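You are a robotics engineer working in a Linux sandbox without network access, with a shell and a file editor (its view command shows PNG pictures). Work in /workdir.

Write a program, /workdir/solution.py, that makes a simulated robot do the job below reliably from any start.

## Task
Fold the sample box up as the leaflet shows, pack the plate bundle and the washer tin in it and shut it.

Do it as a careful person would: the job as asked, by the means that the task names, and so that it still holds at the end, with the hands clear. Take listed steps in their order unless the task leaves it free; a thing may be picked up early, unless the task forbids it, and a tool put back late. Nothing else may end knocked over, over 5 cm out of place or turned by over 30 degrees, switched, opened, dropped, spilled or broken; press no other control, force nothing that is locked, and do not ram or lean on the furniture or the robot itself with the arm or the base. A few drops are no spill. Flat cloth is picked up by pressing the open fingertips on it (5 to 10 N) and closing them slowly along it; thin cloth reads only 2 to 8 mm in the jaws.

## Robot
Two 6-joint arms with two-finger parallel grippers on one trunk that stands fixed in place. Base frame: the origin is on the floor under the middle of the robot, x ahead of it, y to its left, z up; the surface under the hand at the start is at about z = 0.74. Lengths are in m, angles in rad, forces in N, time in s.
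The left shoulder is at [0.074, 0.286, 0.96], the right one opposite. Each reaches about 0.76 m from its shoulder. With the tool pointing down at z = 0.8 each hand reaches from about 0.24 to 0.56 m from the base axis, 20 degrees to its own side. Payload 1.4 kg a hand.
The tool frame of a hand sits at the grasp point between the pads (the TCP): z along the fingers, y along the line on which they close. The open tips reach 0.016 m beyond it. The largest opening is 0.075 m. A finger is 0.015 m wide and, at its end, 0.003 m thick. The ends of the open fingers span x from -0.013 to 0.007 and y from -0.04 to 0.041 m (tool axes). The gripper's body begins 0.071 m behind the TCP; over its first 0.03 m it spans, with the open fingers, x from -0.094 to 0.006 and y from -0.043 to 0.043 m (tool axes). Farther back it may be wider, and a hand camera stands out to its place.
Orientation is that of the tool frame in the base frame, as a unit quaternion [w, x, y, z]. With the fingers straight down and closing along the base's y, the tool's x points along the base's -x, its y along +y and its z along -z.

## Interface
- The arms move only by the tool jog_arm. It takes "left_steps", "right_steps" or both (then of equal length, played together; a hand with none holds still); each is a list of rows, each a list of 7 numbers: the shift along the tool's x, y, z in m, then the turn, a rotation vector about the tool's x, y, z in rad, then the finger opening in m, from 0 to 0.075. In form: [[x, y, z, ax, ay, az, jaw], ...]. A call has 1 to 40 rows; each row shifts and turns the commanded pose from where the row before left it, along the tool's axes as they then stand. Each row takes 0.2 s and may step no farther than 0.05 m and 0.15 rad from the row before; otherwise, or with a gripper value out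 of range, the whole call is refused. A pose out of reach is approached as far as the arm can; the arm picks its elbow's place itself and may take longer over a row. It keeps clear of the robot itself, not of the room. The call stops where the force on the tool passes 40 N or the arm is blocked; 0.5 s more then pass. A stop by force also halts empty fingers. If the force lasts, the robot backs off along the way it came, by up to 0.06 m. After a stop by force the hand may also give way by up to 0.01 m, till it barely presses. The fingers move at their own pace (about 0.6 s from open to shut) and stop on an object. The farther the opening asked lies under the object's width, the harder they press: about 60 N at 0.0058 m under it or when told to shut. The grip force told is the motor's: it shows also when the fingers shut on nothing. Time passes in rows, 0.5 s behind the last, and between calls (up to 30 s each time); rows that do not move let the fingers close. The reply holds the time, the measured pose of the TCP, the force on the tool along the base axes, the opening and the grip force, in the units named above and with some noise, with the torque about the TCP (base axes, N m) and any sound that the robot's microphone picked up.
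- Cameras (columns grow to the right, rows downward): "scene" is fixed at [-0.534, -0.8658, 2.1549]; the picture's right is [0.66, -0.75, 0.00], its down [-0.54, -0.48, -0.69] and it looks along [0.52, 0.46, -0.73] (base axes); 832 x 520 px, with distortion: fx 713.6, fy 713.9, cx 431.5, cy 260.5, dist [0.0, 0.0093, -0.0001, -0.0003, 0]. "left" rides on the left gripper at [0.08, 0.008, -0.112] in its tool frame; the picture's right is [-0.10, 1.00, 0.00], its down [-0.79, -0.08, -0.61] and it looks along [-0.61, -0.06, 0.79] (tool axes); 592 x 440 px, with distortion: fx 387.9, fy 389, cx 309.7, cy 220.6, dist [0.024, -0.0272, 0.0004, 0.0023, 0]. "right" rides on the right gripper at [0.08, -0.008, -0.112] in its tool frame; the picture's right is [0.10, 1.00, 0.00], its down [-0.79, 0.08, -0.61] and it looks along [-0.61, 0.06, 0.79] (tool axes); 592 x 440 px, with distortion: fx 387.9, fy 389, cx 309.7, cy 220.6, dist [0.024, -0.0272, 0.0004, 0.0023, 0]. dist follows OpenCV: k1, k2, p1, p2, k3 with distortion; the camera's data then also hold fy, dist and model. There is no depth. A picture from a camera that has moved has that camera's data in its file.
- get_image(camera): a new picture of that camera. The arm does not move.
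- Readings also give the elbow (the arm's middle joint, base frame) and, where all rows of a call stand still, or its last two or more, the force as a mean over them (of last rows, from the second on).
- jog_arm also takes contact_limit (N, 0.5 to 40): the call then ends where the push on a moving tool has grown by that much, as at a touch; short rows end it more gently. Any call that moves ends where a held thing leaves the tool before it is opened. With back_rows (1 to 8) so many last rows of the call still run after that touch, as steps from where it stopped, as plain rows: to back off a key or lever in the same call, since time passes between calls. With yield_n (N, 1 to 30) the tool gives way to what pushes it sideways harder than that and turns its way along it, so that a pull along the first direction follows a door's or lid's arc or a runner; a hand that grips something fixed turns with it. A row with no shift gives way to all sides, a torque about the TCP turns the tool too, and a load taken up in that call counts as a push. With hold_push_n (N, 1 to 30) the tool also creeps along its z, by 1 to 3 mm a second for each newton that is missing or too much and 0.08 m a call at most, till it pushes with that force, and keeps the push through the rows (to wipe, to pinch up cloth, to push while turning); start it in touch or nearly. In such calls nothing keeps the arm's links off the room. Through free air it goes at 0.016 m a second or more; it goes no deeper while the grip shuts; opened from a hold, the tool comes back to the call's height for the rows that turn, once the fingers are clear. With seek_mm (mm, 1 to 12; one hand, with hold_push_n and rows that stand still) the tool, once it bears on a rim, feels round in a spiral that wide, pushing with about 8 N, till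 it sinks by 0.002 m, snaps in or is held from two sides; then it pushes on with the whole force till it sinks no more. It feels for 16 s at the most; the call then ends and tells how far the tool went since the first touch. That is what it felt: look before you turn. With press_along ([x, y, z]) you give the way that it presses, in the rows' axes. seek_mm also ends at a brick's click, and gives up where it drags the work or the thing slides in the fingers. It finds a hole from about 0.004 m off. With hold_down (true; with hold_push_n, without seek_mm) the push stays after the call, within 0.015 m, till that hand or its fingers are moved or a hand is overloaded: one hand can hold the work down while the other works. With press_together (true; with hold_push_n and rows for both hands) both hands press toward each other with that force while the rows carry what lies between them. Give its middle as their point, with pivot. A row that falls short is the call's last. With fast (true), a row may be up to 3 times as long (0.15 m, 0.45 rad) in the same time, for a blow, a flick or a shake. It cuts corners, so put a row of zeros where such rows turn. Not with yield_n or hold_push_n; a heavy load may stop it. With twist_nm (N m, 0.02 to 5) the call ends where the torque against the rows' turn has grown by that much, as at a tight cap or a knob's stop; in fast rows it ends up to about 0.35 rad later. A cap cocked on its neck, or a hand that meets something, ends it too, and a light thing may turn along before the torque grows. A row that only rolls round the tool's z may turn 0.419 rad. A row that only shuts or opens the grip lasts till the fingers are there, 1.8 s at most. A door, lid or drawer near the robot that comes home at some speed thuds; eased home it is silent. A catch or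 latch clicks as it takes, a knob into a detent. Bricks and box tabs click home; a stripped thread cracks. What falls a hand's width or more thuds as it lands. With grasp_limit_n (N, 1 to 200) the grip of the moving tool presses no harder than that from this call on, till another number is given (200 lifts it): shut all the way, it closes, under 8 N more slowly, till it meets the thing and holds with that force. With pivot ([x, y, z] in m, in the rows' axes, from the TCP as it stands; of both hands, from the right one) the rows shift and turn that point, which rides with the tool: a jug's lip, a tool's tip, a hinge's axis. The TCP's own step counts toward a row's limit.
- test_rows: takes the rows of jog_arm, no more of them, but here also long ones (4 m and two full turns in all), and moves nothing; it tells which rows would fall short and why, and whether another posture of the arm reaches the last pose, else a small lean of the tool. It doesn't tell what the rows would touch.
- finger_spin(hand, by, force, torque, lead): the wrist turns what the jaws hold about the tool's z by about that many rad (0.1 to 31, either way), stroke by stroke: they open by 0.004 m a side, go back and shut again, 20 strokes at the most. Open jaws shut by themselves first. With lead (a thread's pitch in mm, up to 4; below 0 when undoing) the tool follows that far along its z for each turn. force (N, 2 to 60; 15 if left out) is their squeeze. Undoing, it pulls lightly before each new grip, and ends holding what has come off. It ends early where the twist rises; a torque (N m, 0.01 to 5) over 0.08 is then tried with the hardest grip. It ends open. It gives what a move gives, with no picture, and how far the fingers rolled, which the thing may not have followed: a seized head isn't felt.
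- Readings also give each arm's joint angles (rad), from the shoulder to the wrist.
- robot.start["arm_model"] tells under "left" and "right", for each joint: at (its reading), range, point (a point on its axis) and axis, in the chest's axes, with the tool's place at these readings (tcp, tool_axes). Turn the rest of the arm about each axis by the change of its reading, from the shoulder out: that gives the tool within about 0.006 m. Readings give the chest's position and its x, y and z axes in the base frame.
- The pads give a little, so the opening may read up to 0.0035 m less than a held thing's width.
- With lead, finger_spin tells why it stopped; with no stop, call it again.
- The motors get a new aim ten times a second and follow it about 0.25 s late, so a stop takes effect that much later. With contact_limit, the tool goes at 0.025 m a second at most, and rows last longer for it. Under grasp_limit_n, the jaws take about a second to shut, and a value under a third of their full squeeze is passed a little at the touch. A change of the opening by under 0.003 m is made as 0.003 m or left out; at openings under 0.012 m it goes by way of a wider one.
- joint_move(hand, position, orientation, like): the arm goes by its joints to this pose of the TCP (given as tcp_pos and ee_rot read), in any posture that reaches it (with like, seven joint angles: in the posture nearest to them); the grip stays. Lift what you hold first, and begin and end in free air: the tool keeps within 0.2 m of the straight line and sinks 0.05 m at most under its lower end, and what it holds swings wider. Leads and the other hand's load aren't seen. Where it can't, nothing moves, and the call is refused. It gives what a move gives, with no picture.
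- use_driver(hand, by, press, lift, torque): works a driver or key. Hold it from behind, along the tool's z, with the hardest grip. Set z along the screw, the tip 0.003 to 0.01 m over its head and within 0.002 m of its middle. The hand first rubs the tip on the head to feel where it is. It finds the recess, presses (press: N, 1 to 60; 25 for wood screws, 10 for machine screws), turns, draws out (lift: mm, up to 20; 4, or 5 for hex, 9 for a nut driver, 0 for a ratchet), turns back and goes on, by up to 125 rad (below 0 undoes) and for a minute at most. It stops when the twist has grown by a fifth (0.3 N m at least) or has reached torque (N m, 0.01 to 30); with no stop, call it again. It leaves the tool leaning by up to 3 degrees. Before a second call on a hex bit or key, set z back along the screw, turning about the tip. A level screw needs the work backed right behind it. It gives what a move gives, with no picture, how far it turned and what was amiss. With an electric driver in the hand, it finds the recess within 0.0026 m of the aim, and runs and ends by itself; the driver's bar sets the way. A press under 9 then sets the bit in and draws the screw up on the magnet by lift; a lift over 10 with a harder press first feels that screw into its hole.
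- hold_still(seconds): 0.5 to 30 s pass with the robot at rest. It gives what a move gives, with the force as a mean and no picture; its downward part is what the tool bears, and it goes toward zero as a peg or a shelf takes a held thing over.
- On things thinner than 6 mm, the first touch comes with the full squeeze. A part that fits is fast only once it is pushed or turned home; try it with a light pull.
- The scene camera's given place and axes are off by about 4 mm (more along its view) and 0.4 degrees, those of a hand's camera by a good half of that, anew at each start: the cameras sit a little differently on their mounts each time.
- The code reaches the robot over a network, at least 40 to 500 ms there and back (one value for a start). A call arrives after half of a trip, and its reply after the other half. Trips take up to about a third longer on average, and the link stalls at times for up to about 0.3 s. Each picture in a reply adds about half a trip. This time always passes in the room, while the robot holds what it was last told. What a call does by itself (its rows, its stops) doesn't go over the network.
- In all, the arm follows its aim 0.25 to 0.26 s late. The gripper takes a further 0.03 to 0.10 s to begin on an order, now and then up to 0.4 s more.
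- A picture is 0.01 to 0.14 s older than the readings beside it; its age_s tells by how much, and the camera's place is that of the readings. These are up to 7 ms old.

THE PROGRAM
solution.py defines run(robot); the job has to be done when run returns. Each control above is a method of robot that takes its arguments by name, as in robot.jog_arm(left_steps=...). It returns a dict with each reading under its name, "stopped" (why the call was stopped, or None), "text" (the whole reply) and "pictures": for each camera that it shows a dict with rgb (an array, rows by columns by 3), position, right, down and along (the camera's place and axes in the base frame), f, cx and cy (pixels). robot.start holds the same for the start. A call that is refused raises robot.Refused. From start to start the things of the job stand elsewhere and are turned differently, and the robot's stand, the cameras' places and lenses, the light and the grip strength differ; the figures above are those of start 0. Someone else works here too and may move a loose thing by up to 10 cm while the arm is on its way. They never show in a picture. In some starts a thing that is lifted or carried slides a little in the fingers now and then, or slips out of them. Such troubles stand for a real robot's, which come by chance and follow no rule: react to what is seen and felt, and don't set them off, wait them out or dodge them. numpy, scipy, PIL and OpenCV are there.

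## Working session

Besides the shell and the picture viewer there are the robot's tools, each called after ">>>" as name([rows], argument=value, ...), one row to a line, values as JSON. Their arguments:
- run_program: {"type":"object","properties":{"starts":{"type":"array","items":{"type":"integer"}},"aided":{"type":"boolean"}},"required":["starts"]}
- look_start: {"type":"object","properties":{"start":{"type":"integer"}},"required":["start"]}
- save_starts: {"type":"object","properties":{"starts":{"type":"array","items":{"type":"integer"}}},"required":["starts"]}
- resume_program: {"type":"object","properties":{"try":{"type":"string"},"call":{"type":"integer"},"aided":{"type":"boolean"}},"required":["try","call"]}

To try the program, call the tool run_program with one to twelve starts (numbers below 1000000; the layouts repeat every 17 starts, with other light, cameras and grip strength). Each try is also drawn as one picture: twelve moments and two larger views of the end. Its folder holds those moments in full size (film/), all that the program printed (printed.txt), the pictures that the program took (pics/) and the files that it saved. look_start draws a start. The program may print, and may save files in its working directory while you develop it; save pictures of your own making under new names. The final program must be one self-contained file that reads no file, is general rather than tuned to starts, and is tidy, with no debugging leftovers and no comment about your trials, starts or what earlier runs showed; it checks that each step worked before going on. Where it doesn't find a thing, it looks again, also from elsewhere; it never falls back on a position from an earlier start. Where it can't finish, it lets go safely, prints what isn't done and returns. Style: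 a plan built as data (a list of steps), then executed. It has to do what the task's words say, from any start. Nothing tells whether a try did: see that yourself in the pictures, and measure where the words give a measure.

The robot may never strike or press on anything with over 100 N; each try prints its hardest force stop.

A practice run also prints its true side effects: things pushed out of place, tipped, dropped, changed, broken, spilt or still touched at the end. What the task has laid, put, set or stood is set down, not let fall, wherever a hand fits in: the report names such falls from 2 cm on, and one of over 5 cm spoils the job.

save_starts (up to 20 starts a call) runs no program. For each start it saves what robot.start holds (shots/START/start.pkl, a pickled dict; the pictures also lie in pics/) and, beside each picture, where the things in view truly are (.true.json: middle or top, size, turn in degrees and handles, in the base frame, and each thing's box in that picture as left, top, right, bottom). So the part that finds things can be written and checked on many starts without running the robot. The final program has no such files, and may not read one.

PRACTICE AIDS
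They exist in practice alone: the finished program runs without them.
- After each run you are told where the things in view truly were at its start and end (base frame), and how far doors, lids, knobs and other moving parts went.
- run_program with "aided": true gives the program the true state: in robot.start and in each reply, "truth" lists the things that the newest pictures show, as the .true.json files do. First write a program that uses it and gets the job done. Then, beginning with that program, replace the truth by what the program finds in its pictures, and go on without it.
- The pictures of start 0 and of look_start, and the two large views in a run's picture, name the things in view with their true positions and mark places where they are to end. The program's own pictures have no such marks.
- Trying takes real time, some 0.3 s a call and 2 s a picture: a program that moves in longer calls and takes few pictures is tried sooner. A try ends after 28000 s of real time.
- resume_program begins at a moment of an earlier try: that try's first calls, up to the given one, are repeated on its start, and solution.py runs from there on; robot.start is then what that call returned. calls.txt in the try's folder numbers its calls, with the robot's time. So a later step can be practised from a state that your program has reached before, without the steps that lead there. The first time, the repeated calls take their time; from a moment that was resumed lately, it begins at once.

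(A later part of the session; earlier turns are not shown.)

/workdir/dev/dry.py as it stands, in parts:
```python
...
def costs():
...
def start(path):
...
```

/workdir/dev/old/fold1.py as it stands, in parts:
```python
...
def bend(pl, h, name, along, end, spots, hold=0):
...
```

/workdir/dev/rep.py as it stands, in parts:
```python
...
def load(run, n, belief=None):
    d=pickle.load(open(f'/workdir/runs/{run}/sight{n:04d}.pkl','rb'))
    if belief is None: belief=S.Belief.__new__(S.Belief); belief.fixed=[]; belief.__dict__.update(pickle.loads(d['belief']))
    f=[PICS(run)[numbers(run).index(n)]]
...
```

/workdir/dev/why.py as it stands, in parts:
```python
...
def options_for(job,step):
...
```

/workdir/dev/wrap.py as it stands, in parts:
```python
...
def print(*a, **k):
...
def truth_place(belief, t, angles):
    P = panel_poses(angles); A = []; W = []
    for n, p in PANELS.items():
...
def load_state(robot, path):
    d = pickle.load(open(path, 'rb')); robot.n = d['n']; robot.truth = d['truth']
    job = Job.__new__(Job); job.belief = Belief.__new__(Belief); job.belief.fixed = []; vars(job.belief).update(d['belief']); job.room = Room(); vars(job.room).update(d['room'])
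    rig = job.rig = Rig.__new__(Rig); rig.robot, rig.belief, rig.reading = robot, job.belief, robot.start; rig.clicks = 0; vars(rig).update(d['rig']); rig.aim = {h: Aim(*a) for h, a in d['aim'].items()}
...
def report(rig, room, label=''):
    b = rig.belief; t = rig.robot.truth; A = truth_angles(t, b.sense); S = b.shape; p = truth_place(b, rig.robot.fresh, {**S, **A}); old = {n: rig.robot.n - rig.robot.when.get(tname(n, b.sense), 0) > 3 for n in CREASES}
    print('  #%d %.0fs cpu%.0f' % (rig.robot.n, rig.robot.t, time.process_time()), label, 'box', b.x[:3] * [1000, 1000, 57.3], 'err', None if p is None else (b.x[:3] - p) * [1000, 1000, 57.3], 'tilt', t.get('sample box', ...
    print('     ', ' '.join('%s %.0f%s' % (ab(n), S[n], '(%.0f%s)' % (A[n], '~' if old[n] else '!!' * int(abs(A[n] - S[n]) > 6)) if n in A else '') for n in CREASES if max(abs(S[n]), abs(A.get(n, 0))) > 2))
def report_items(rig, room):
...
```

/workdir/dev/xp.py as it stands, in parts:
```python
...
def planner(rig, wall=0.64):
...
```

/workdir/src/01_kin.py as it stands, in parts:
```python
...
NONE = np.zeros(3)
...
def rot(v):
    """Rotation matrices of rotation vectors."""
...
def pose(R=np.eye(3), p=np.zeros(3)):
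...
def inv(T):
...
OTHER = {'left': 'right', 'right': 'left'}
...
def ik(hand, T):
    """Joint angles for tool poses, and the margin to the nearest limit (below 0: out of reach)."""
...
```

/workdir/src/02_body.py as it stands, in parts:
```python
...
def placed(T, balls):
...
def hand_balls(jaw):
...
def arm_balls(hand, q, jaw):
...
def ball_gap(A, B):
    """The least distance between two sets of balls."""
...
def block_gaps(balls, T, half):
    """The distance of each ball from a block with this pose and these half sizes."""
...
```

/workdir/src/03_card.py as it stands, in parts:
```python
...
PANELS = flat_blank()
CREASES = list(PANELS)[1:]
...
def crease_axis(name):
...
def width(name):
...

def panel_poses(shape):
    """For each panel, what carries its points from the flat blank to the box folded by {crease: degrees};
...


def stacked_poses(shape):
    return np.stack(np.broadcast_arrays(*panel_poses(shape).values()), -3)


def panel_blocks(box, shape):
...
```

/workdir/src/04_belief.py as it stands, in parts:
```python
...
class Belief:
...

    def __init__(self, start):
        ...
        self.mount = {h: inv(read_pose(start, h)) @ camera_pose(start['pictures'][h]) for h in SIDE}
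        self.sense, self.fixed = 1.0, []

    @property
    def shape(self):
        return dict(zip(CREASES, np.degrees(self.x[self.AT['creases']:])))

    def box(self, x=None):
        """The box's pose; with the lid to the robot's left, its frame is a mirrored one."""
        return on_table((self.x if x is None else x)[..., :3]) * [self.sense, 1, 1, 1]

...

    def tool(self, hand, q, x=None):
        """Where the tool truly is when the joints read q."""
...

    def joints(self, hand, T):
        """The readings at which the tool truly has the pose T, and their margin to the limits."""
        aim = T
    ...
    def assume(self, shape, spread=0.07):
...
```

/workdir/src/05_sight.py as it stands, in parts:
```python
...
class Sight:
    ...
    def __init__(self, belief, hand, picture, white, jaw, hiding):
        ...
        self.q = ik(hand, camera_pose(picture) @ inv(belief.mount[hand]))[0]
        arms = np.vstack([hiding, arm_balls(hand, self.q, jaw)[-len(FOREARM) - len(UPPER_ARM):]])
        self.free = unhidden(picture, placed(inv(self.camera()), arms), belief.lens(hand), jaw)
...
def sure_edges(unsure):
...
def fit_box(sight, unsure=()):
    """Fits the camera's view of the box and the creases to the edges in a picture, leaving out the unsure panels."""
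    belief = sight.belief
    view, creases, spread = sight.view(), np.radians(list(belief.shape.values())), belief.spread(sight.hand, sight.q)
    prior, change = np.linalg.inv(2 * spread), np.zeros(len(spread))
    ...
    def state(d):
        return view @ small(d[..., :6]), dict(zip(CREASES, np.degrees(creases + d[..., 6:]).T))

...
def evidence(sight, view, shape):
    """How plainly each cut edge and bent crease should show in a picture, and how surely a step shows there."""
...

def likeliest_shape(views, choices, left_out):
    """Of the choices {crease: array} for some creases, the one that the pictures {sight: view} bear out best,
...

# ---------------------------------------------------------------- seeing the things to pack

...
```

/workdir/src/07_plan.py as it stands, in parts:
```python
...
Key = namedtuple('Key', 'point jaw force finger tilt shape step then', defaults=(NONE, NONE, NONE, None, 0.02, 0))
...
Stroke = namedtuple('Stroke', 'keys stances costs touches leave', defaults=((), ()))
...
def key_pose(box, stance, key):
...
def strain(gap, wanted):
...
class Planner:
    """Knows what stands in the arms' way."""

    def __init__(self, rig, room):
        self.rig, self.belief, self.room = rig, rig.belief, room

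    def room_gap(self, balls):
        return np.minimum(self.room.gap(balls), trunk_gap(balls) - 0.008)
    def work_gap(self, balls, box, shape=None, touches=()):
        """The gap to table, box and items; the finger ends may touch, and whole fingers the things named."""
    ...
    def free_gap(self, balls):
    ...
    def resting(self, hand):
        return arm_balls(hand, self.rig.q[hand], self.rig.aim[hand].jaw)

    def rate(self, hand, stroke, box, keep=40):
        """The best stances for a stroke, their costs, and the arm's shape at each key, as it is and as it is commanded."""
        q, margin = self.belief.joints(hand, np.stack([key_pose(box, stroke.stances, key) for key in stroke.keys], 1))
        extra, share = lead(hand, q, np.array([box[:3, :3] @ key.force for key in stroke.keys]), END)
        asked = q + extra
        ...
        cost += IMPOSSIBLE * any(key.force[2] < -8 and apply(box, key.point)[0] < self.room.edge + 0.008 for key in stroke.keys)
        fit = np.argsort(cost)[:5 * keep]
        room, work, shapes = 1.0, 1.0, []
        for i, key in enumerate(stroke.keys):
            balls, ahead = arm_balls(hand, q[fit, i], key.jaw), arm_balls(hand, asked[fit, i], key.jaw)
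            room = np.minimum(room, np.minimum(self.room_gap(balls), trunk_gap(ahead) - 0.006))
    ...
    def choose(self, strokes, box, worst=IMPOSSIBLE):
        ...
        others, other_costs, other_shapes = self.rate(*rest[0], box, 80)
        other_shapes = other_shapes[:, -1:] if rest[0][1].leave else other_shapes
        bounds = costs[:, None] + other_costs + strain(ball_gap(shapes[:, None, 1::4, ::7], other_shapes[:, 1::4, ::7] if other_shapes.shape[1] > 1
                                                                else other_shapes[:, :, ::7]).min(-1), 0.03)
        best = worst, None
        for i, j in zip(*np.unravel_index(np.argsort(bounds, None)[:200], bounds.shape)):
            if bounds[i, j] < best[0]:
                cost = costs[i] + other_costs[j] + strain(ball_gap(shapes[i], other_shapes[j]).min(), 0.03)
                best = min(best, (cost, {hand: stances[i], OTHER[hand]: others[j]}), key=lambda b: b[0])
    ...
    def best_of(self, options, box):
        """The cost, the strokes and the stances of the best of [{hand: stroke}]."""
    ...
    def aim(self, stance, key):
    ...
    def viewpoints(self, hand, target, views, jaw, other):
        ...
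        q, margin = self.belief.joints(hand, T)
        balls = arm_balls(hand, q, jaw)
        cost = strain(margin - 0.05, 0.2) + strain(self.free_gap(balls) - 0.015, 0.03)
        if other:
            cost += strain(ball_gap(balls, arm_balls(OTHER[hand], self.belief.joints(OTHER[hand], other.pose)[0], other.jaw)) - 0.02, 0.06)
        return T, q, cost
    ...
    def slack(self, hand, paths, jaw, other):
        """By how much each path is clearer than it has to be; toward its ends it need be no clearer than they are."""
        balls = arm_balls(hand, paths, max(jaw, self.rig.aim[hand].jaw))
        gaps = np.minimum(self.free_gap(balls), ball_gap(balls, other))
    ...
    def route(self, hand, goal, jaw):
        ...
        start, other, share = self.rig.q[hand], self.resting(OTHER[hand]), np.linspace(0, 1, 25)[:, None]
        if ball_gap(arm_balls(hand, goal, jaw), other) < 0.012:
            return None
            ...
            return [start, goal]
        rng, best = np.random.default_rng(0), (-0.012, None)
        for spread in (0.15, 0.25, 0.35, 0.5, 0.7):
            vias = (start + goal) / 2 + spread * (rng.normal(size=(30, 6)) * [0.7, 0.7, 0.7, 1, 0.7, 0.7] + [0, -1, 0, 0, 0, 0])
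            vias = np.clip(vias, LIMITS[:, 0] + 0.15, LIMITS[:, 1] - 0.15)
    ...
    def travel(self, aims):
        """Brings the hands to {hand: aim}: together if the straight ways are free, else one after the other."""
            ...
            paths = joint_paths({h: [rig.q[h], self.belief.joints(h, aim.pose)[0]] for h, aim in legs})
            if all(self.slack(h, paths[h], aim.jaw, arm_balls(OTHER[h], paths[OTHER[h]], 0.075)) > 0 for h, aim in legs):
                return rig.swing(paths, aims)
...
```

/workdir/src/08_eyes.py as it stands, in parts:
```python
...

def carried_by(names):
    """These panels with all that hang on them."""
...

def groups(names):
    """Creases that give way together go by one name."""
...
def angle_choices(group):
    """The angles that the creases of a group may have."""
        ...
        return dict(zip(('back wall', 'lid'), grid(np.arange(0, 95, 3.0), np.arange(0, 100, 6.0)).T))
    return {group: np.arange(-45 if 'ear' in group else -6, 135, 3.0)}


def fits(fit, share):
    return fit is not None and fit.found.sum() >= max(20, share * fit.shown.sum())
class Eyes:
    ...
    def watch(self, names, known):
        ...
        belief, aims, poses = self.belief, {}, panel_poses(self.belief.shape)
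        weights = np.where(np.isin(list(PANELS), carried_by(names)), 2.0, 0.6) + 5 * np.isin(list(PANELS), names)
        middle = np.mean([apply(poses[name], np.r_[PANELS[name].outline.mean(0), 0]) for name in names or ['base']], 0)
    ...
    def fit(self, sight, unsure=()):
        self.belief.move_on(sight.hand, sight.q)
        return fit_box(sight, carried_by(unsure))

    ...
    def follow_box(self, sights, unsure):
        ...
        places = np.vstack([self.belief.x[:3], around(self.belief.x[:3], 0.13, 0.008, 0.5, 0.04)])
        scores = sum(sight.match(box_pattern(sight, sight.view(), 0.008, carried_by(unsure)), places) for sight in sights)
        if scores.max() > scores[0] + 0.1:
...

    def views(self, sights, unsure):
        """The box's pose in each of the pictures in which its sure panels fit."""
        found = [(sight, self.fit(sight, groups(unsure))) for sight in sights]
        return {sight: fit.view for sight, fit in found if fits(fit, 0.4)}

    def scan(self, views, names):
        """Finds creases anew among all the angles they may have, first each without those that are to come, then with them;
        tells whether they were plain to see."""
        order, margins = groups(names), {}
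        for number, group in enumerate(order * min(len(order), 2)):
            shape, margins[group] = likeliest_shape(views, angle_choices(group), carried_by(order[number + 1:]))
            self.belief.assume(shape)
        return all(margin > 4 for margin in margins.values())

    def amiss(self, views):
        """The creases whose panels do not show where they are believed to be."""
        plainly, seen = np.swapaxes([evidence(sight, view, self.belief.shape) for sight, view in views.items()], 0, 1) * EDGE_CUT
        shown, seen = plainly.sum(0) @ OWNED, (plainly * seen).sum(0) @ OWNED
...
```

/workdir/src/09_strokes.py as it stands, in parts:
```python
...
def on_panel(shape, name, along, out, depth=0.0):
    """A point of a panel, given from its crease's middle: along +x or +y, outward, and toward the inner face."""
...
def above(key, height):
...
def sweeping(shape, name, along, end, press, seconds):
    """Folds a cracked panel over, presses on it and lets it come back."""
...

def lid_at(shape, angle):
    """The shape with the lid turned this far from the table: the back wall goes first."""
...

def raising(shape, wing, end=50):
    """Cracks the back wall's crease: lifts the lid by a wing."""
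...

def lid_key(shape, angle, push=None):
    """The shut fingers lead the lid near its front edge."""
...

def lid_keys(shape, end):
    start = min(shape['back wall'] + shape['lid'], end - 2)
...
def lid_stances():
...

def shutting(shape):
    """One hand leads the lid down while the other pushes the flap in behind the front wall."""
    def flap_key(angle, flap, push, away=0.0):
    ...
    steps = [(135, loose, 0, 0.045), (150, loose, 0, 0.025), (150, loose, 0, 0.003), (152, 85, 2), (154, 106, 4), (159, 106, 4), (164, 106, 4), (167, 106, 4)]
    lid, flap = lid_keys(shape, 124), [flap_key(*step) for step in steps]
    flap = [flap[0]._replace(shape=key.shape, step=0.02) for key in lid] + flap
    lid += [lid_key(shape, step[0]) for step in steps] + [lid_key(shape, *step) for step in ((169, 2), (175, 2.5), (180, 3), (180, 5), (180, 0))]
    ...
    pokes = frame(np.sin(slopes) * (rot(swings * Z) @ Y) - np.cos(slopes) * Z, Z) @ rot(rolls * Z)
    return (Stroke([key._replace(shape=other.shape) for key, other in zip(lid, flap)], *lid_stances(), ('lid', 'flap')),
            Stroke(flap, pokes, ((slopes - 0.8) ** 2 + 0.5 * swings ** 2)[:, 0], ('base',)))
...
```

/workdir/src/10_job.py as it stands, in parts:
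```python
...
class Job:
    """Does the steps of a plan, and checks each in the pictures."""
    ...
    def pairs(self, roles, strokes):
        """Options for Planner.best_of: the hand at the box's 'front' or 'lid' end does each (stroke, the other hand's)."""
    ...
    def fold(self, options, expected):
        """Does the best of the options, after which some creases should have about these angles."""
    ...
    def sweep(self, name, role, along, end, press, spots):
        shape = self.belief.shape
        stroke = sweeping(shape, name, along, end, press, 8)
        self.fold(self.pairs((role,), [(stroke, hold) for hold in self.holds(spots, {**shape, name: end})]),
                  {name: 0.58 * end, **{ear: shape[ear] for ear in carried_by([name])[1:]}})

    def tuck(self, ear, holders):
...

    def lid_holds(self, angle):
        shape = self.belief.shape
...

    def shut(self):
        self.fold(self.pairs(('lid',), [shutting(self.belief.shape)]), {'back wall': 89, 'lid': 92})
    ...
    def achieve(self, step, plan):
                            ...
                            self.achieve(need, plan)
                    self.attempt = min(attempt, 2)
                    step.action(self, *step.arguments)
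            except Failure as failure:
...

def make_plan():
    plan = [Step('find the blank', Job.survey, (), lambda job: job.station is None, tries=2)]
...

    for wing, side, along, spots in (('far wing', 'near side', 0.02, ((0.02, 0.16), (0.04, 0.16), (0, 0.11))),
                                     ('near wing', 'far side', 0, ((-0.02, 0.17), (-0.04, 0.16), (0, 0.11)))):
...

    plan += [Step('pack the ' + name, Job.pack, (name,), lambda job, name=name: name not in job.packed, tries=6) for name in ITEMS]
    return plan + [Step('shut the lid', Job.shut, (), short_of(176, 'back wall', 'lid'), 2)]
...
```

View /workdir/v/m.png

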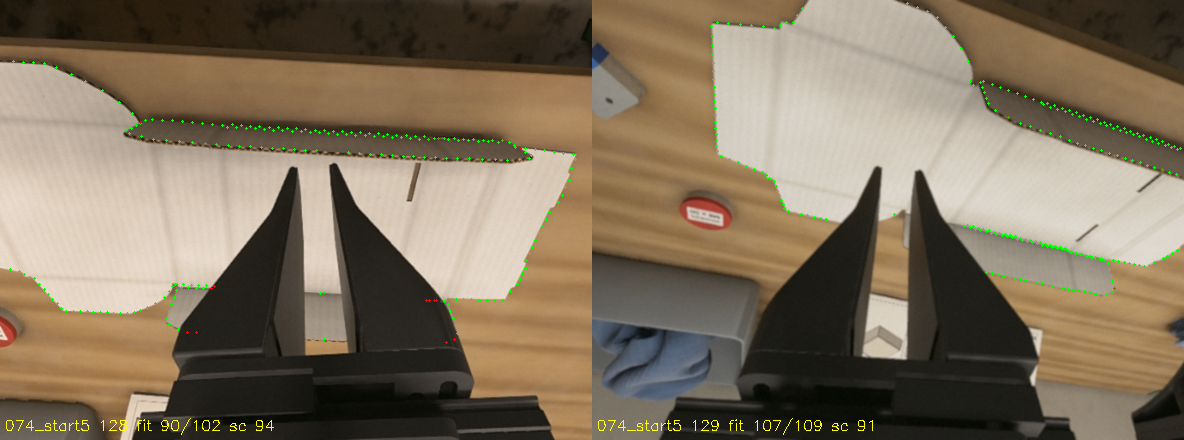

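```bash
cd /workdir/dev && cat > r1.py <<'EOF'
from why import *
job,title=start(sys.argv[1]); st=[s for s in S.make_plan() if s.title==title][0]
opts=options_for(job,st); pl=job.planner; b=job.belief
c,strokes,stances=pl.best_of(opts,b.box()); print(title,c)
aims={h:pl.aim(stances[h],s.keys[0]) for h,s in strokes.items()}
Q={h:b.joints(h,a.pose)[0] for h,a in aims.items()}; B={h:S.arm_balls(h,Q[h],aims[h].jaw) for h in Q}
np.set_printoptions(precision=2)
for h in Q: print(h,'now',job.rig.q[h],'goal',Q[h],'free gap now %.3f goal %.3f'%(pl.free_gap(pl.resting(h)),pl.free_gap(B[h])),'vs other now %.3f'%S.ball_gap(B[h],pl.resting(S.OTHER[h])))
print('gap between goals %.3f'%S.ball_gap(B['left'],B['right']))
_r=S.Planner.route
def route(self,hand,goal,jaw):
    r=_r(self,hand,goal,jaw); print(' route',hand,goal,r and len(r)); return r
S.Planner.route=route
try: pl.travel(aims)
except S.Failure as f: print(f)
EOF
python3 r1.py /workdir/runs/074_start6/state0085.pkl
```

```text
crack the near side 0.15859893093218036
left now [-0.54  0.59  1.37  0.96  0.16 -0.68] goal [-0.22  0.92  1.01  1.26 -0.12 -1.76] free gap now 0.092 goal 0.072 vs other now 0.207
right now [ 0.75 -0.04  2.04  0.85 -0.11  0.43] goal [ 1.18  0.99  0.99  1.2  -0.16 -0.95] free gap now 0.103 goal 0.026 vs other now -0.003
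gap between goals 0.011
 route left [-0.22  0.92  1.01  1.26 -0.12 -1.76] 2
 route right [ 1.18  0.99  0.99  1.2  -0.16 -0.95] None
 route right [ 1.18  0.99  0.99  1.2  -0.16 -0.95] None
 route right [-0.68  0.29  1.41  1.36 -0.01 -0.21] 2
 route right [ 1.18  0.99  0.99  1.2  -0.16 -0.95] None
a hand finds no free way
```

```bash
cd /workdir && awk '/=== #201/,/=== #309/' runs/074_start0/log.txt | grep -v "fit #" | sed -e 's/  */ /g' -e 's/\[ /[/g' -e 's/\. / /g' -e 's/\.\]/]/g' | cut -c1-180 | awk 'NR<=12 || /crack the back/{p=1} NR>12 && /fold the near wing attempt 1/{p=0} p'
```

```text
=== #201 548s fold the near wing attempt 0
 plan cost 0.1 option 2 of 3 {'r': ([0.0, -0.48, -0.88], [0.0, 0.88, -0.48]), 'l': ([-0.0, 0.0, -1.0], [1.0, -0.01, -0.0])} at [403.3 119.8] 1.4s
 #205 l aim [-0 110 3] miss [0.8 -5.6 15.6] F [4.7 0.4 29.5] w50.0
 #206 r aim [139.2 212.9 0.9] miss [1.9 0.8 1 ] F [1.3 2.1 10.6] w45.1
 !! #207 stopped in row 5 (left hand): the force on the tool passed its limit at 40 N (the readings are from 
fold the near wing: an arm was stopped: stopped in row 5 (left hand): the force on the tool passed its limit at 40 N (the readings are from after the stop); the commanded pose is n
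 #212 l aim [1.7 103.4 34.3] miss [-0 -0.7 -1.5] F [1.4 -2 -0.4] w50.0
 #213 l aim [2 104.5 64.3] miss [-0.2 -0.9 -1.5] F [1.4 -1.1 0.4] w50.0
 #214 l aim [2.3 105.5 94.3] miss [0.2 -1.1 -2.6] F [0.6 -0.9 0 ] w50.0
 #215 r aim [91.3 217.4 45.4] miss [0.9 0.7 0.3] F [-0.1 -0.9 -0.3] w45.1
 #216 r aim [96.3 227.6 73.2] miss [-0.2 -1 0.2] F [-0.3 0.4 -0.1] w45.1
 #217 r aim [101.3 237.7 101 ] miss [-0.4 -0.6 -0.6] F [1.1 -0.1 -0.7] w45.1
 #223 579s cpu50 box [417.6 124.6 183 ] err [10.1 -3.7 -0.7] tilt 0
 fw 89(90) wt 90(88) iw 90(91) ns 90(90) nw 16(16) nfe 90(90) nbe 87(88) fs 89(91) fw 103(103) ffe 90(90) fbe 84(84)
=== #258 685s crack the back wall attempt 0
 plan cost 1.4 option 0 of 8 {'r': ([0.0, -0.39, -0.92], [0.0, 0.92, -0.39]), 'l': ([-0.39, 0.0, -0.92], [0.92, 0.0, -0.39])} at [417 123.8] 0.6s
 #262 l aim [-30 -78.3 35.4] miss [-0 1.9 -1.7] F [1.3 0 8.7] w8.9
 #263 r aim [80 147.4 118.1] miss [-0.3 10.9 -6.8] F [1.9 5.3 -2.8] w1.9
 #265 r aim [74.6 170 132.2] miss [-0.4 0.3 0.4] F [-0.1 -0.1 -0.1] w75.1
 #266 l aim [-30 -78.3 100.4] miss [-0.4 0.8 -2.5] F [-1.1 -0.6 -0.5] w40.0
 #269 714s cpu58 box [417.3 122 183.2] err [8.8 -6.2 -0.7] tilt 0
 fw 89(90) wt 90(84!!) iw 90(96) bw 3(4) lid 9(8) flap 65(66) ns 90(90) nw 96(95) nfe 90(90) nbe 87(88) fs 90(89) fw 103(103~) ffe 90(90) fbe 82(82)
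=== #269 714s stand the back wall up attempt 0
 plan cost 1.6 option 0 of 4 {'r': ([-0.3, 0.0, -0.96], [0.96, 0.0, -0.3]), 'l': ([-0.39, 0.0, -0.92], [0.92, 0.0, -0.39])} at [417.3 122 ] 0.9s
 #273 l aim [-30 -78.3 35.4] miss [0.7 0.8 -4.4] F [2.6 0.1 9.1] w8.9
 #275 r aim [25 36.4 180.5] miss [0.6 -5.8 1.8] F [-0.1 0.8 -0.4] w0.0
 #277 r aim [25 248 161] miss [-1 -1.2 2.7] F [-2.2 -1.3 -0.6] w0.0
 #278 l aim [-30 -78.3 100.4] miss [-0.7 -2.1 -1.7] F [-1.3 0.3 0.3] w40.0
 #282 751s cpu61 box [417 122.8 183.1] err [8.7 -5.7 -0.7] tilt 0
 fw 89(90) wt 90(82!!) iw 90(97!!) bw 31(32) lid 27(26) flap 66(66) ns 90(90) nw 96(95) nfe 90(90) nbe 87(88) fs 90(89) fw 104(103~) ffe 90(90) fbe 84(84)
=== #282 751s stand the back wall up attempt 1
 plan cost 1.3 option 0 of 4 {'r': ([-0.3, 0.0, -0.96], [0.96, 0.0, -0.3]), 'l': ([-0.39, 0.0, -0.92], [0.92, 0.0, -0.39])} at [417 122.8] 0.6s
 #286 l aim [-30 -78.3 35.4] miss [-1.3 1.1 -1.5] F [2.3 0.2 9.6] w8.9
 #287 r aim [25 41.6 180.2] miss [0.6 -5.9 0.5] F [1 1.1 -0.1] w0.0
 #289 r aim [25 248 161] miss [-0.2 -0.5 0.3] F [0.6 -0.6 -0.1] w0.0
 #290 l aim [-30 -78.3 100.4] miss [-0.3 0.4 -0.1] F [0.6 0.3 -0.4] w40.0
 #294 783s cpu63 box [416.6 122.9 182.9] err [8.5 -5.6 -0.8] tilt 0
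 fw 89(90) wt 90(81!!) iw 90(98!!) bw 34(34) lid 26(26) flap 66(66) ns 90(90) nw 95(95) nfe 90(90) nbe 87(88) fs 90(89) fw 105(103~) ffe 90(90) fbe 84(84)
=== #294 783s pack the plate bundle attempt 0
 spot #296 plate bundle [350.3 -310.5 145.8] ([0.347, -0.306, 0.748], -33.0, 0)
 plan cost 1.7 option 1 of 4 {'r': ([-0.0, -0.39, -0.92], [0.0, 0.92, -0.39])} at [416.6 122.9] 0.2s
 spot #298 plate bundle [353 -312.3 145.8] ([0.347, -0.306, 0.748], -33.0, 0)
 #299 r aim [85.6 431.4 3.8] miss [2.4 -1.1 13.3] F [8.4 1 20 ] w74.7
 #300 r grip 0 -> 0.0
pack the plate bundle: the fingers missed the plate bundle
 #303 r grip 25 -> 25.2
 #304 r aim [76.3 419.8 45.5] miss [-0 0.1 -0.4] F [-0.3 0.9 -1 ] w25.2
 #305 r aim [84 415.8 74.3] miss [-0.3 0 0.1] F [1.2 0.5 -0.9] w25.2
 #306 r aim [91.6 411.8 103 ] miss [0.2 0.3 0.3] F [-0.5 -0.2 -0.9] w25.2
 #309 808s cpu64 box [416.2 123.1 183.1] err [8.1 -5.4 -0.6] tilt 0
 fw 89(90) wt 90(81!!) iw 90(98!!) bw 34(34) lid 26(26) flap 65(66) ns 90(90) nw 95(95) nfe 90(90~) nbe 88(88) fs 90(89~) fw 105(103) ffe 90(90) fbe 84(84)
=== #309 808s pack the plate bundle attempt 1
```

```bash
cd /workdir && awk '/=== #309/,/=== #327/' runs/074_start0/log.txt | grep -v "fit #" | sed -e 's/  */ /g' -e 's/\[ /[/g' -e 's/\. / /g' -e 's/\.\]/]/g' | cut -c1-150 | head -12; cd dev; cat > r2.py <<'EOF'
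from why import *
job,title=start(sys.argv[1]); st=[s for s in S.make_plan() if s.title==title][0]
opts=options_for(job,st); pl=job.planner; b=job.belief
c,strokes,stances=pl.best_of(opts,b.box()); print(title,c)
for h,s in strokes.items():
    k=s.keys[-1]; T=S.key_pose(b.box(),stances[h],k); balls=S.placed(T,S.hand_balls(k.jaw))
    print(h,sorted((round(float(S.block_gaps(balls,T,hf).min())*1000),n,int(S.block_gaps(balls,T,hf).argmin())) for n,(T,hf) in zip(S.PANELS,S.panel_blocks(b.box(),k.shape or b.shape)))[:4], pl.work_gap(balls[None],b.box(),k.shape,s.touches), stances[h].round(2).tolist())
print({k:round(v) for k,v in b.shape.items()})
EOF
python3 r2.py /workdir/runs/074_start0/state0201.pkl
```

```text
=== #309 808s pack the plate bundle attempt 1
 spot #311 plate bundle [371 -278 149] ([0.369, -0.273, 0.748], -30.0, 0)
 plan cost 1.7 option 1 of 4 {'r': ([-0.0, -0.39, -0.92], [0.0, 0.92, -0.39])} at [416.2 123.1] 0.2s
 spot #313 plate bundle [375.3 -278.9 149.6] ([0.369, -0.273, 0.748], -30.0, 0)
 #314 r aim [62.4 399.2 3.8] miss [1.4 -1.4 -1.1] F [-1.2 -0.5 -1.3] w74.7
 #315 r grip 0 -> 46.2
 #316 r aim [62.4 399.2 83.8] miss [1.2 -0.6 0.1] F [-0.1 -0.4 -4.6] w46.2
 #319 r aim [31 5 7.3] miss [2.2 2 -2.9] F [0 -1 -4.6] w46.2
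 #320 r grip 59 -> 59.6
 #321 r aim [31 5 107.3] miss [-0.2 1.8 -3 ] F [2.6 1.6 -0.8] w59.6
 spot #324 plate bundle [382.6 112 92.8] ([0.375, 0.117, 0.751], 93.0, 0)
 #327 850s cpu66 box [416.8 123 183.1] err [8.7 -5.5 -0.6] tilt 0
fold the near wing 0.125
right [(53, 'near wing', 0), (83, 'lid', 0), (110, 'far wing', 21), (110, 'flap', 0)] [0.1] [[0.0, 1.0, 0.0], [0.88, 0.0, -0.48], [-0.48, 0.0, -0.88]]
left [(-4, 'far back ear', 15), (0, 'back wall', 0), (0, 'base', 0), (1, 'lid', 30)] [-0.] [[1.0, -0.01, -0.0], [-0.01, -1.0, 0.0], [-0.0, 0.0, -1.0]]
{'front wall': 89, 'wall top': 90, 'inner wall': 90, 'back wall': -1, 'lid': 1, 'flap': 1, 'near side': 90, 'near wing': 12, 'near front ear': 90, 'near back ear': 88, 'far side': 89, 'far wing': 103, 'far front ear': 90, 'far back ear': 84}
```

```bash
cd /workdir && for r in 073_start{3,5} 074_start{11,5,2,10,4,8}; do echo -n "$r: "; awk '/===/{t=$4" "$5" "$6} /^ +fw [0-9]/ && t~/(crack|stand) the back/{for(i=1;i<NF;i++) if($i=="bw"||$i=="lid") printf "%s %s ",$i,$(i+1); printf "| "}' runs/$r/log.txt; echo; done; awk '/=== #429/,/=== #443/' runs/073_start5/log.txt | grep aim | cut -c1-120; cd dev; python3 - <<'EOF'
import cv2,glob
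im=cv2.imread(sorted(glob.glob('/workdir/runs/073_start3/film/*.png'))[0]); print(im.shape)
h,w=im.shape[:2]; cv2.imwrite('/workdir/v/m.png',cv2.resize(im[int(.05*h):int(.68*h),int(.07*w):int(.47*w)],None,fx=3,fy=3,interpolation=cv2.INTER_CUBIC))
EOF
```

```text
073_start3: bw 13(14) | bw 39(42) lid 11(7) | 
073_start5: | bw 9(12) lid 3(-1) | bw 40(42) lid 13(8) | 
074_start11: bw 12(14) lid 2(-1) | bw 41(42) lid 10(8) | 
074_start5: bw 12(13) | bw 42(43) lid 10(8) | 
074_start2: bw 14(14) | bw 42(43) lid 10(8) | 
074_start10: bw 10(13) lid 3(-1~) | bw 43(43) lid 9(8) | 
074_start4: bw 12(13) | bw 42(13~) lid 10(8) | 
074_start8: bw 13(13) | bw 16(16) | bw 43(43) lid 9(8) | 
      #434 l aim [ 30.  -78.3  37. ] miss [ 0.7 -0.6 -2.2] F [0.4 0.2 8.5] w9.0
      #436 r aim [ 25.   36.4 180.3] miss [-2.5 -3.4  1.8] F [ 1.2  2.2 -0.6] w0.0
      #438 r aim [ 25.  248.  160.8] miss [-0.1 -1.2  0.3] F [ 1.5 -0.8 -0.1] w0.0
      #439 l aim [ 30.  -78.3 102. ] miss [1.  0.5 0.5] F [ 2.7 -1.7 -0.9] w39.9
(400, 640, 3)
```

View /workdir/v/m.png

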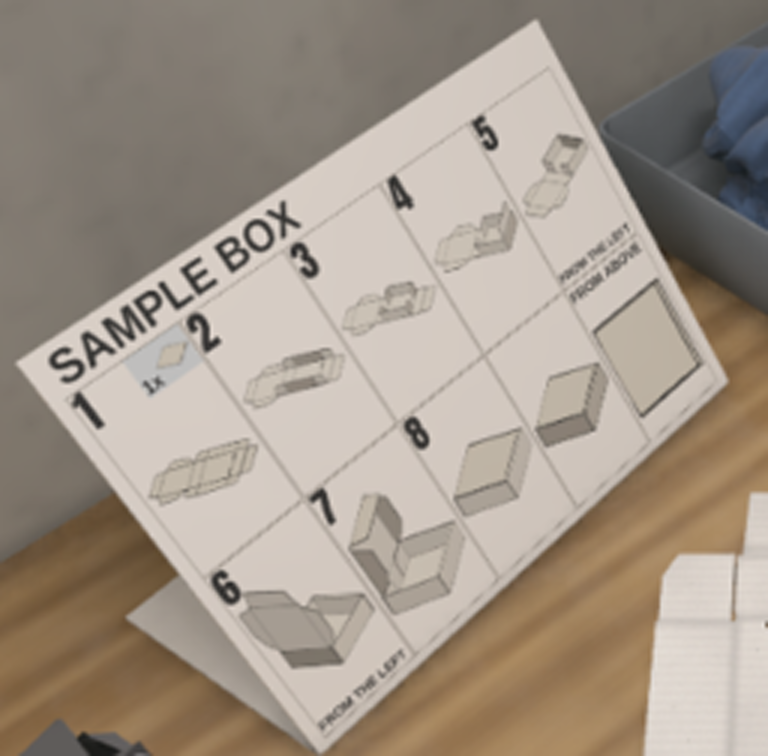

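```bash
cd /workdir && cp -r src src_v1 && python3 - <<'EOF'
def edit(p, *pairs):
    p='/workdir/src/'+p; s=open(p).read()
    for a,b in pairs:
        if isinstance(a,tuple): i=s.index(a[0]); j=s.index(a[1],i); s=s[:i]+b+s[j:]
        else:
            assert a in s,(p,a); s=s.replace(a,b)
    open(p,'w').write(s)
open('/workdir/dev/ed.py','w').write('''def edit(p, *pairs):
    p='/workdir/src/'+p; s=open(p).read()
    for a,b in pairs:
        if isinstance(a,tuple): i=s.index(a[0]); j=s.index(a[1],i) if a[1] else len(s); s=s[:i]+b+s[j:]
        else:
            assert a in s,(p,a); s=s.replace(a,b)
    open(p,'w').write(s)
''')
edit('03_card.py', (('def panel_poses(','def stacked_poses'),'''def bending(name, degrees):
    R = rot(np.radians(degrees)[..., None] * crease_axis(name))
    return pose(R, PANELS[name].hinge - R @ PANELS[name].hinge)


def panel_poses(shape):
    """For each panel, what carries its points from the flat blank to the box folded by {crease: degrees}. The panel
    named under 'held' stays on the table, unless all is tipped over the back wall's crease by 'tilt'."""
    poses = {'base': np.eye(4)}
    for name in CREASES:
        poses[name] = poses[PANELS[name].parent] @ bending(name, shape[name])
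    back = bending('back wall', -shape.get('tilt', 0.0)) @ inv(poses[shape['held']])
    return {name: back @ T for name, T in poses.items()}


'''))
edit('04_belief.py', ("self.sense, self.fixed = 1.0, []","self.sense, self.fixed, self.lies_on = 1.0, [], 'base'"),
 ("return dict(zip(CREASES, np.degrees(self.x[self.AT['creases']:])))","return dict(zip(CREASES, np.degrees(self.creases)), held=self.lies_on)"),
 ("    @property\n    def shape","    @property\n    def creases(self):\n        return self.x[self.AT['creases']:].copy()\n\n    @property\n    def shape"),
 ("    def joints(self, hand, T)","""    def body(self, hand, q, jaw):
        \"\"\"The arm's true shape when the joints read q.\"\"\"
        return arm_balls(hand, ik(hand, self.tool(hand, q))[0], jaw)

    def joints(self, hand, T)"""))
edit('05_sight.py', ("arm_balls(hand, self.q, jaw)[","belief.body(hand, self.q, jaw)["),
 ("np.radians(list(belief.shape.values())), belief.spread","belief.creases, belief.spread"),
 ("np.degrees(creases + d[..., 6:]).T))","np.degrees(creases + d[..., 6:]).T), held=belief.lies_on)"),
 (('def likeliest_shape(','# ---------------------------------------------------------------- seeing the things'),'''def shape_scores(views, shape, choices, left_out):
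    """How well the pictures {sight: view} bear out a shape with each of the choices {crease: array} for some of its creases."""
    scores = np.zeros(len(next(iter(choices.values()))))
    for first in range(0, len(scores), 40):
        for sight, view in views.items():
            plainly, seen = evidence(sight, view, {**shape, **{name: a[first:first + 40] for name, a in choices.items()}})
            scores[first:first + 40] += (plainly * (seen - 0.4)) @ sure_edges(left_out)
    return scores


'''))
edit('07_plan.py',
 ("        self.rig, self.belief, self.room = rig, rig.belief, room\n","        self.rig, self.belief, self.room = rig, rig.belief, room\n        self.whim, self.dice = 0.0, np.random.default_rng(0)\n"),
 ('''    """Knows what stands in the arms' way."""''','''    """Knows what stands in the arms' way. With a whim it also chooses what is not quite the best, to try something new."""'''),
 ("return arm_balls(hand, self.rig.q[hand], self.rig.aim[hand].jaw)","return self.belief.body(hand, self.rig.q[hand], self.rig.aim[hand].jaw)"),
 ("""        q, margin = self.belief.joints(hand, np.stack([key_pose(box, stroke.stances, key) for key in stroke.keys], 1))
""","""        poses = np.stack([key_pose(box, stroke.stances, key) for key in stroke.keys], 1)
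        q, margin = self.belief.joints(hand, poses)
"""),
 ("        fit = np.argsort(cost)[:5 * keep]\n","        cost += self.whim * self.dice.random(len(cost))\n        fit = np.argsort(cost)[:5 * keep]\n"),
 ("balls, ahead = arm_balls(hand, q[fit, i], key.jaw), arm_balls","balls, ahead = arm_balls(hand, ik(hand, poses[fit, i])[0], key.jaw), arm_balls"),
 (("        other_shapes = other_shapes[:, -1:] if","        best = worst, None"),"""        if rest[0][1].leave:
            count = len(stroke.keys)
            shapes, other_shapes = shapes[:, [0, -1, *range(count)]], other_shapes[:, [0, 0] + [-1] * count]
        bounds = costs[:, None] + other_costs + strain(ball_gap(shapes[:, None, ::4, ::7], other_shapes[:, ::4, ::7]).min(-1) - 0.004, 0.026)
"""),
 ("strain(ball_gap(shapes[i], other_shapes[j]).min(), 0.03)","strain(ball_gap(shapes[i], other_shapes[j]).min() - 0.004, 0.026)"),
 ("        balls = arm_balls(hand, q, jaw)\n","        balls = arm_balls(hand, ik(hand, T)[0], jaw)\n"),
 ("arm_balls(OTHER[hand], self.belief.joints(OTHER[hand], other.pose)[0], other.jaw)","arm_balls(OTHER[hand], ik(OTHER[hand], other.pose)[0], other.jaw)"),
 ("balls = arm_balls(hand, paths, max(","balls = self.belief.body(hand, paths, max("),
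 ("if ball_gap(arm_balls(hand, goal, jaw), other) < 0.012:","if ball_gap(self.belief.body(hand, goal, jaw), other) < 0.003:"),
 ("        rng, best = np.random.default_rng(0), (-0.012, None)","        best = -0.012, None"),("rng.normal","self.dice.normal"),
 ("arm_balls(OTHER[h], paths[OTHER[h]], 0.075)","self.belief.body(OTHER[h], paths[OTHER[h]], 0.075)"))
edit('08_eyes.py',
 (('def carried_by(','def groups('),'''def carried_by(names, lies_on='base'):
    """The panels that move when these creases bend."""
    if lies_on in names:
        return carried_by(set(names) - {lies_on}) + [name for name in PANELS if name not in carried_by([lies_on])]
    names = list(names)
    for name in CREASES:
        if PANELS[name].parent in names:
            names.append(name)
    return names


'''),
 ("-45 if 'ear' in group else -6","-45 if group.endswith(' ear') else -6"),
 ("def fits(fit, share):",'''def likeliest_shape(views, expected, order, one_by_one):
    """Finds groups of creases in turn among all the angles they may have, if one by one at first without those to come.
    Gives the score, the angles, and the least margin by which a group beat all that are unlike it."""
    angles, margins, score = {}, {}, 0.0
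    for number, group in enumerate(order * min(len(order), 2)):
        choices = angle_choices(group)
        scores = shape_scores(views, {**expected, **angles}, choices, carried_by(order[number + 1:] * one_by_one))
        scores -= sum(1.5 * np.minimum(np.abs(a - expected[name]) / 30, 1) for name, a in {**angles, **choices}.items())
        score, best = scores.max(), {name: a[scores.argmax()] for name, a in choices.items()}
        margins[group] = score - scores[sum(np.abs(a - best[name]) for name, a in choices.items()) > 14 * len(best)].max()
        angles.update(best)
    return score, angles, min(margins.values(), default=np.inf)


def fits(fit, share):'''),
 ("carried_by(names)), 2.0, 0.6)","carried_by(names, belief.lies_on)), 2.0, 0.6)"),
 ("return fit_box(sight, carried_by(unsure))","return fit_box(sight, carried_by(unsure, self.belief.lies_on))"),
 ("0.008, carried_by(unsure)), places)","0.008, carried_by(unsure, self.belief.lies_on)), places)"),
 (("    def views(self","    def amiss("),'''    def views(self, sights, unsure):
        """The box's pose in each of the pictures in which its sure panels fit. If the back wall's crease is in doubt,
        so is whether the box lies on that wall or on its base."""
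        belief, found = self.belief, {}
        for belief.lies_on in dict.fromkeys([belief.lies_on] + ['base', 'back wall'] * ('back wall' in unsure and bool(belief.fixed))):
            found[belief.lies_on] = {sight: fit for sight in sights for fit in [self.fit(sight, groups(unsure))] if fits(fit, 0.4)}
        belief.lies_on = max(found, key=lambda way: sum((2 * fit.found.sum() - fit.shown.sum()) for fit in found[way].values()))
        return {sight: fit.view for sight, fit in found[belief.lies_on].items()}

    def scan(self, views, names):
        """Finds creases anew; tells whether they were plain to see."""
        order = groups(names)
        _, angles, margin = max((likeliest_shape(views, self.belief.shape, order, way) for way in (False, True)[:len(order) or 1]), key=lambda b: b[0])
        self.belief.assume(angles)
        return margin > 4

'''))
edit('09_strokes.py',
 (("def raising(","def lid_key("),''),
 (("def lid_keys(","def shutting("),''),
 ("def lid_at(shape, angle):",'''def tilting(shape, side, along, angles):
    """Turns the tray over its back edge by a side, through these angles. Once the lid lies on the table, that folds the back wall."""
    def key(angle, jaw, down=0.0, depth=0.028, step=0.008, then=0):
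        bent = {**shape, 'held': 'base', 'tilt': angle, 'back wall': max(shape['back wall'], min(angle, 90))}
        turn = np.radians(max(angles) / 2 - angle) * X
        return Key(on_panel(bent, side, along, width(side) - depth), jaw, -down * Z, NONE, turn, bent, step, then)

    first, last = angles[0], angles[-1]
    keys = [key(first, 0.04, depth=-0.04, step=0.02), key(first, 0.04, step=0.02), key(first, 0.001), key(first, 0.001)]
    keys += [key(angle, 0.001, np.interp(angle, [0, 90], [1, 5]), then=6 * (angle > 90)) for angle in angles[1:]]
    keys += [key(last, 0.001), key(last, 0.04), key(last, 0.04), key(last, 0.04, depth=-0.04, step=0.02)]
    return Stroke(keys, *stances(PANELS[side].out), (side,))


def lid_at(shape, angle):'''),
 ("""    lid, flap = lid_keys(shape, 124), [flap_key(*step) for step in steps]
""","""    start = min(shape['back wall'] + shape['lid'], 122)
    lid = [lid_key(shape, angle) for angle in np.linspace(start, 124, 2 + int((124 - start) / 11))]
    behind = lid[0]._replace(point=lid[0].point + 0.02 * Y)
    lid, flap = [above(behind, 0.08), above(behind, 0)] + lid, [flap_key(*step) for step in steps]
"""),
 ("*lid_stances(), ('lid', 'flap')),","*stances(Y, swivels=(-0.2, 0, 0.2)), ('lid', 'flap')),"))
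edit('10_job.py',
 ("""        shape = self.belief.shape
        stroke = sweeping(shape, name, along, end, press, 8)
        self.fold(self.pairs((role,), [(stroke, hold) for hold in self.holds(spots, {**shape, name: end})]),
                  {name: 0.58 * end, **{ear: shape[ear] for ear in carried_by([name])[1:]}})
""","""        strokes = []
        for spot in spots:
            shape = {**self.belief.shape, **({'lid': 0} if spot[1] > PANELS['lid'].hinge[1] else {})}
            strokes += [(sweeping(shape, name, along, end + 3 * self.attempt, press, 8), *self.holds([spot], {**shape, name: end}))]
        self.fold(self.pairs((role,), strokes), {name: 0.58 * end, **{ear: shape[ear] for ear in carried_by([name])[1:]}})
"""),
 (("    def lid_holds(","    def shut("),'''    def tilt(self, angles, lies_on):
        shape = self.belief.shape
        start = shape['back wall'] * (self.belief.lies_on == 'back wall')
        angles = [start] + [angle for angle in angles if angle > start + 5 or angle == angles[-1]]
        strokes = [(tilting(shape, side, along, angles),) for along in (0, 0.02, -0.02) for side in ('near side', 'far side')]
        self.fold(self.pairs(('lid', 'front'), strokes), {'back wall': max(shape['back wall'], 0.5 * max(angles))})
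        self.belief.lies_on = lies_on

'''),
 ("                    self.attempt = min(attempt, 2)\n","                    self.attempt = self.planner.whim = min(attempt, 2)\n"),
 (("    for wing, side, along, spots in","    plan += [Step('pack the '"),'''    by_the_sides = [(side, 0.035, (0, 0.021)) for side in ('near side', 'far side')]
    for wing, side in (('far wing', 'near side'), ('near wing', 'far side')):
        plan += [Step('crack the ' + wing, Job.hoist, (wing, [(side, 0.035, (y, 0.021)) for y in (-0.02, 0.01)], 46), short_of(8, wing), 3)]
    plan += [Step('crack the flap', Job.hoist, ('flap', by_the_sides, 38), short_of(8, 'flap'), 3),
             Step('fold the back wall', Job.tilt, ((20, 40, 60, 80, 95, 70, 50), 'back wall'), on_its_back, 6)]

    for wing, s in (('far wing', 1), ('near wing', -1)):
        spots = [(s * x, y) for x, y in ((0.02, 0.17), (0.04, 0.16), (0.06, 0.16), (0, 0.12))]
        plan += [Step('fold the ' + wing, Job.sweep, (wing, 'lid', 0.01 + 0.01 * s, 158, 0, spots), short_of(91, wing), 3, ('crack the ' + wing, 'fold the back wall'))]
    plan += [Step('fold the flap', Job.sweep, ('flap', 'lid', -0.035, 102, 0, ((0, 0.16), (0, 0.12))), short_of(52, 'flap'), 10, ('crack the flap', 'fold the back wall')),
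             Step('set the tray down', Job.tilt, ((0,), 'base'), lambda job: job.belief.lies_on != 'base')]

'''),
 ("def make_plan():",'''def on_its_back(job):
    return 40 - job.belief.shape['back wall'] * (job.belief.lies_on == 'back wall')


def make_plan():'''))
EOF
sed -i "s/job.belief.fixed = \[\];/job.belief.fixed = []; job.belief.lies_on = 'base';/; s/ for n in CREASES if max(abs(S\[n\]), abs(A.get(n, 0))) > 2))/ for n in CREASES if max(abs(S[n]), abs(A.get(n, 0))) > 2 and not (n in b.fixed and abs(A.get(n, 90) - 90) < 4)))/; s/    P = panel_poses(angles); A/    P = panel_poses({**belief.shape, **angles}); A/; s/label, 'box', b.x/label, b.lies_on, b.x/" dev/wrap.py; sed -i "s/belief.fixed=\[\];/belief.fixed=[]; belief.lies_on='base';/" dev/rep.py
dev/mk.sh dev/wrap.py dev/full.py; cd dev; cat par.sh; GO=1 ./par.sh 074_start{11,5,0,2,10,4,6,8} 073_start3 2>&1 | cut -c1-700
```

```text
2234 solution.py
#!/bin/bash
# par.sh run...   dry runs, two at a time
printf '%s\n' "$@" | xargs -P 2 -n 1 sh -c 'timeout 400 python3 dry.py $0 2>&1 | tail -3 | cut -c1-900'
074_start5 [405.  90. 180.] mpba[0.0/0] mwta[0.0/0] sbir[0.0/0 0.0/0] cfs[0.3/2] sfsu[1.9/2] cns[0.2/0] snsu[0.3/0] tfbei[1.4/9] tnbei[1.3/0] tffei[0.6/2] tnfei[1.1/5] cfw[0.5/6] rfwo[1.4/0 1.1/0] cfw[2.0/4] cnw[0.0/0] cf[0.9/0] fbw[100.0/None 100.0/None ..19.. 0.0/0 2.3/8] ffw[0.3/1] fnw[1.5/3] ff[0.0/0] std[0.0/6] ppb[0.2/0] pwt[1.1/0] sl[4.7/0] sim 831 calls 227 cpu 53
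074_start11 [405.  90. 180.] mpba[0.0/0] sbir[0.0/0] cfs[0.3/2] sfsu[1.9/2] cns[0.2/0] snsu[0.3/0] tfbei[1.4/9] tnbei[1.3/0] tffei[0.8/2] tnfei[1.1/5] cfw[0.5/6] rfwo[1.5/0 1.1/0] cfw[2.1/4] cnw[0.0/0] cf[0.9/0] fbw[100.0/None 100.0/None ..20.. 0.0/0 2.3/8] ffw[0.2/1] fnw[1.5/3] ff[0.0/0] std[0.0/6] ppb[0.2/0] pwt[1.1/0] sl[4.6/0] sim 781 calls 215 cpu 54
074_start2 [405.  90. 180.] mpba[0.0/0] mwta[0.0/0] sbir[0.3/0 0.0/0 0.0/0] cfs[0.3/3] sfsu[1.9/2] cns[0.3/0] snsu[0.3/0] tfbei[1.4/9] tnbei[1.4/0] tffei[0.6/2] tnfei[1.1/5] cfw[0.5/6] rfwo[1.5/0 1.1/0] cfw[1.9/4] cnw[0.0/0] cf[0.8/0] fbw[100.0/None 100.0/None ..19.. 0.0/0 2.1/8] ffw[0.3/1] fnw[1.8/3] ff[0.1/0] std[0.0/6] ppb[0.2/0] pwt[1.2/0] sl[4.8/0] sim 831 calls 228 cpu 54
074_start0 [405. 120. 180.] sbir[0.0/0] cfs[0.2/2] sfsu[1.1/2] cns[0.7/6] snsu[0.3/0] tfbei[1.5/9] tnbei[1.4/0] tffei[0.6/2] tnfei[1.0/5] cfw[1.0/8] rfwo[3.5/0 0.7/0] cfw[3.9/6] cnw[0.0/0] cf[0.9/0] fbw[100.0/None 100.0/None ..18.. 0.0/0 1.2/8] ffw[0.2/1] fnw[2.1/3] ff[0.0/0] std[0.0/6] ppb[2.1/1] pwt!!![100.0/None]pack the washer tin: no hand gets at the washer tin sl[100.0/None 0.2/0 0.0/0 0.2/0] sim 750 calls 202 cpu 56
074_start10 [405.  90. 180.] mwta[0.0/0] sbir[0.0/0 0.0/0] cfs[0.3/2] sfsu[1.7/2] cns[0.4/0] snsu[0.2/0] tfbei[1.4/9] tnbei[1.3/0] tffei[0.6/2] tnfei[1.1/5] cfw[0.5/6] rfwo[1.4/0 0.9/0] cfw[2.7/4] cnw[0.0/0] cf[1.0/0] fbw[100.0/None 100.0/None ..20.. 0.0/0 2.7/8] ffw[0.3/1] fnw[1.5/3] ff[0.0/0] std[0.0/6] ppb[0.2/1] pwt[1.0/0] sl[4.5/0] sim 826 calls 218 cpu 56
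074_start4 [405.  90. 180.] mpba[0.0/0] mwta[0.0/0] sbir[0.0/0 0.0/0] cfs[0.4/3] sfsu[2.0/2] cns[0.3/3] snsu[0.4/0] tfbei[1.4/9] tnbei[1.3/0] tffei[0.6/2] tnfei[1.0/5] cfw[0.5/6] rfwo[2.1/0 1.1/0] cfw[1.8/4] cnw[0.0/0] cf[0.8/0] fbw[100.0/None 100.0/None ..20.. 0.0/0 1.9/8] ffw[0.3/1] fnw[2.2/3] ff[0.0/0] std[0.0/6] ppb[0.2/0] pwt[1.2/0] sl[4.8/0] sim 839 calls 228 cpu 57
074_start6 [405.  90. 180.] sbir[0.0/0 0.0/0] cfs[0.4/2] sfsu[1.9/2] cns[0.4/3] snsu[0.0/2] tfbei[1.5/9] tnbei[1.3/0] tffei[0.8/2] tnfei[1.2/5] cfw[0.5/6] rfwo[100.0/None 100.0/None ..9.. 4.5/0 1.3/0] cfw[1.5/4] cnw[0.1/0] cf[3.2/2] fbw[100.0/None 100.0/None ..21.. 0.0/0 2.7/8] ffw[0.4/1] fnw[3.8/2] ff[0.2/0] std[0.0/6] ppb!!![100.0/None]pack the plate bundle: no hand gets at the plate bundle pwt[1.3/0] sl[4.9/0] sim 764 calls 201 cpu 59
074_start8 [400. 100. 180.] sbir[0.0/0 0.0/0] cfs[0.2/2] sfsu[1.5/2] cns[0.4/3] snsu[0.2/0] tfbei[1.4/9] tnbei[1.5/0] tffei[0.6/2] tnfei[1.3/5] cfw[0.5/6] rfwo[100.0/None 100.0/None ..9.. 3.1/0 1.3/0] cfw[1.7/4] cnw[0.0/0] cf[2.8/0] fbw[100.0/None 100.0/None ..21.. 0.0/0 2.0/8] ffw[0.3/1] fnw[2.7/3] ff[0.2/0] std[0.0/6] ppb[0.2/0] pwt[2.3/0] sl[100.0/None 0.2/0 0.0/0 0.2/0] sim 839 calls 217 cpu 58
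073_start3 [405. -90.   0.] mpba[0.0/10] mwta[0.0/25] sbir[0.0/0 0.0/0] cfs[0.4/2] sfsu[1.7/2] cns[0.3/3] snsu[0.2/0] tfbei[1.4/9] tnbei[1.2/0] tffei[0.7/2] tnfei[1.1/5] cfw[0.5/6] rfwo[1.3/0 0.9/0] cfw[2.3/4] cnw[0.0/0] cf[0.9/0] fbw[100.0/None 100.0/None ..21.. 0.0/0 2.4/8] ffw[0.2/1] fnw[1.6/3] ff[0.0/0] std[0.0/6] ppb[0.0/2] pwt[0.0/5] sl[4.6/0] sim 804 calls 225 cpu 54
```

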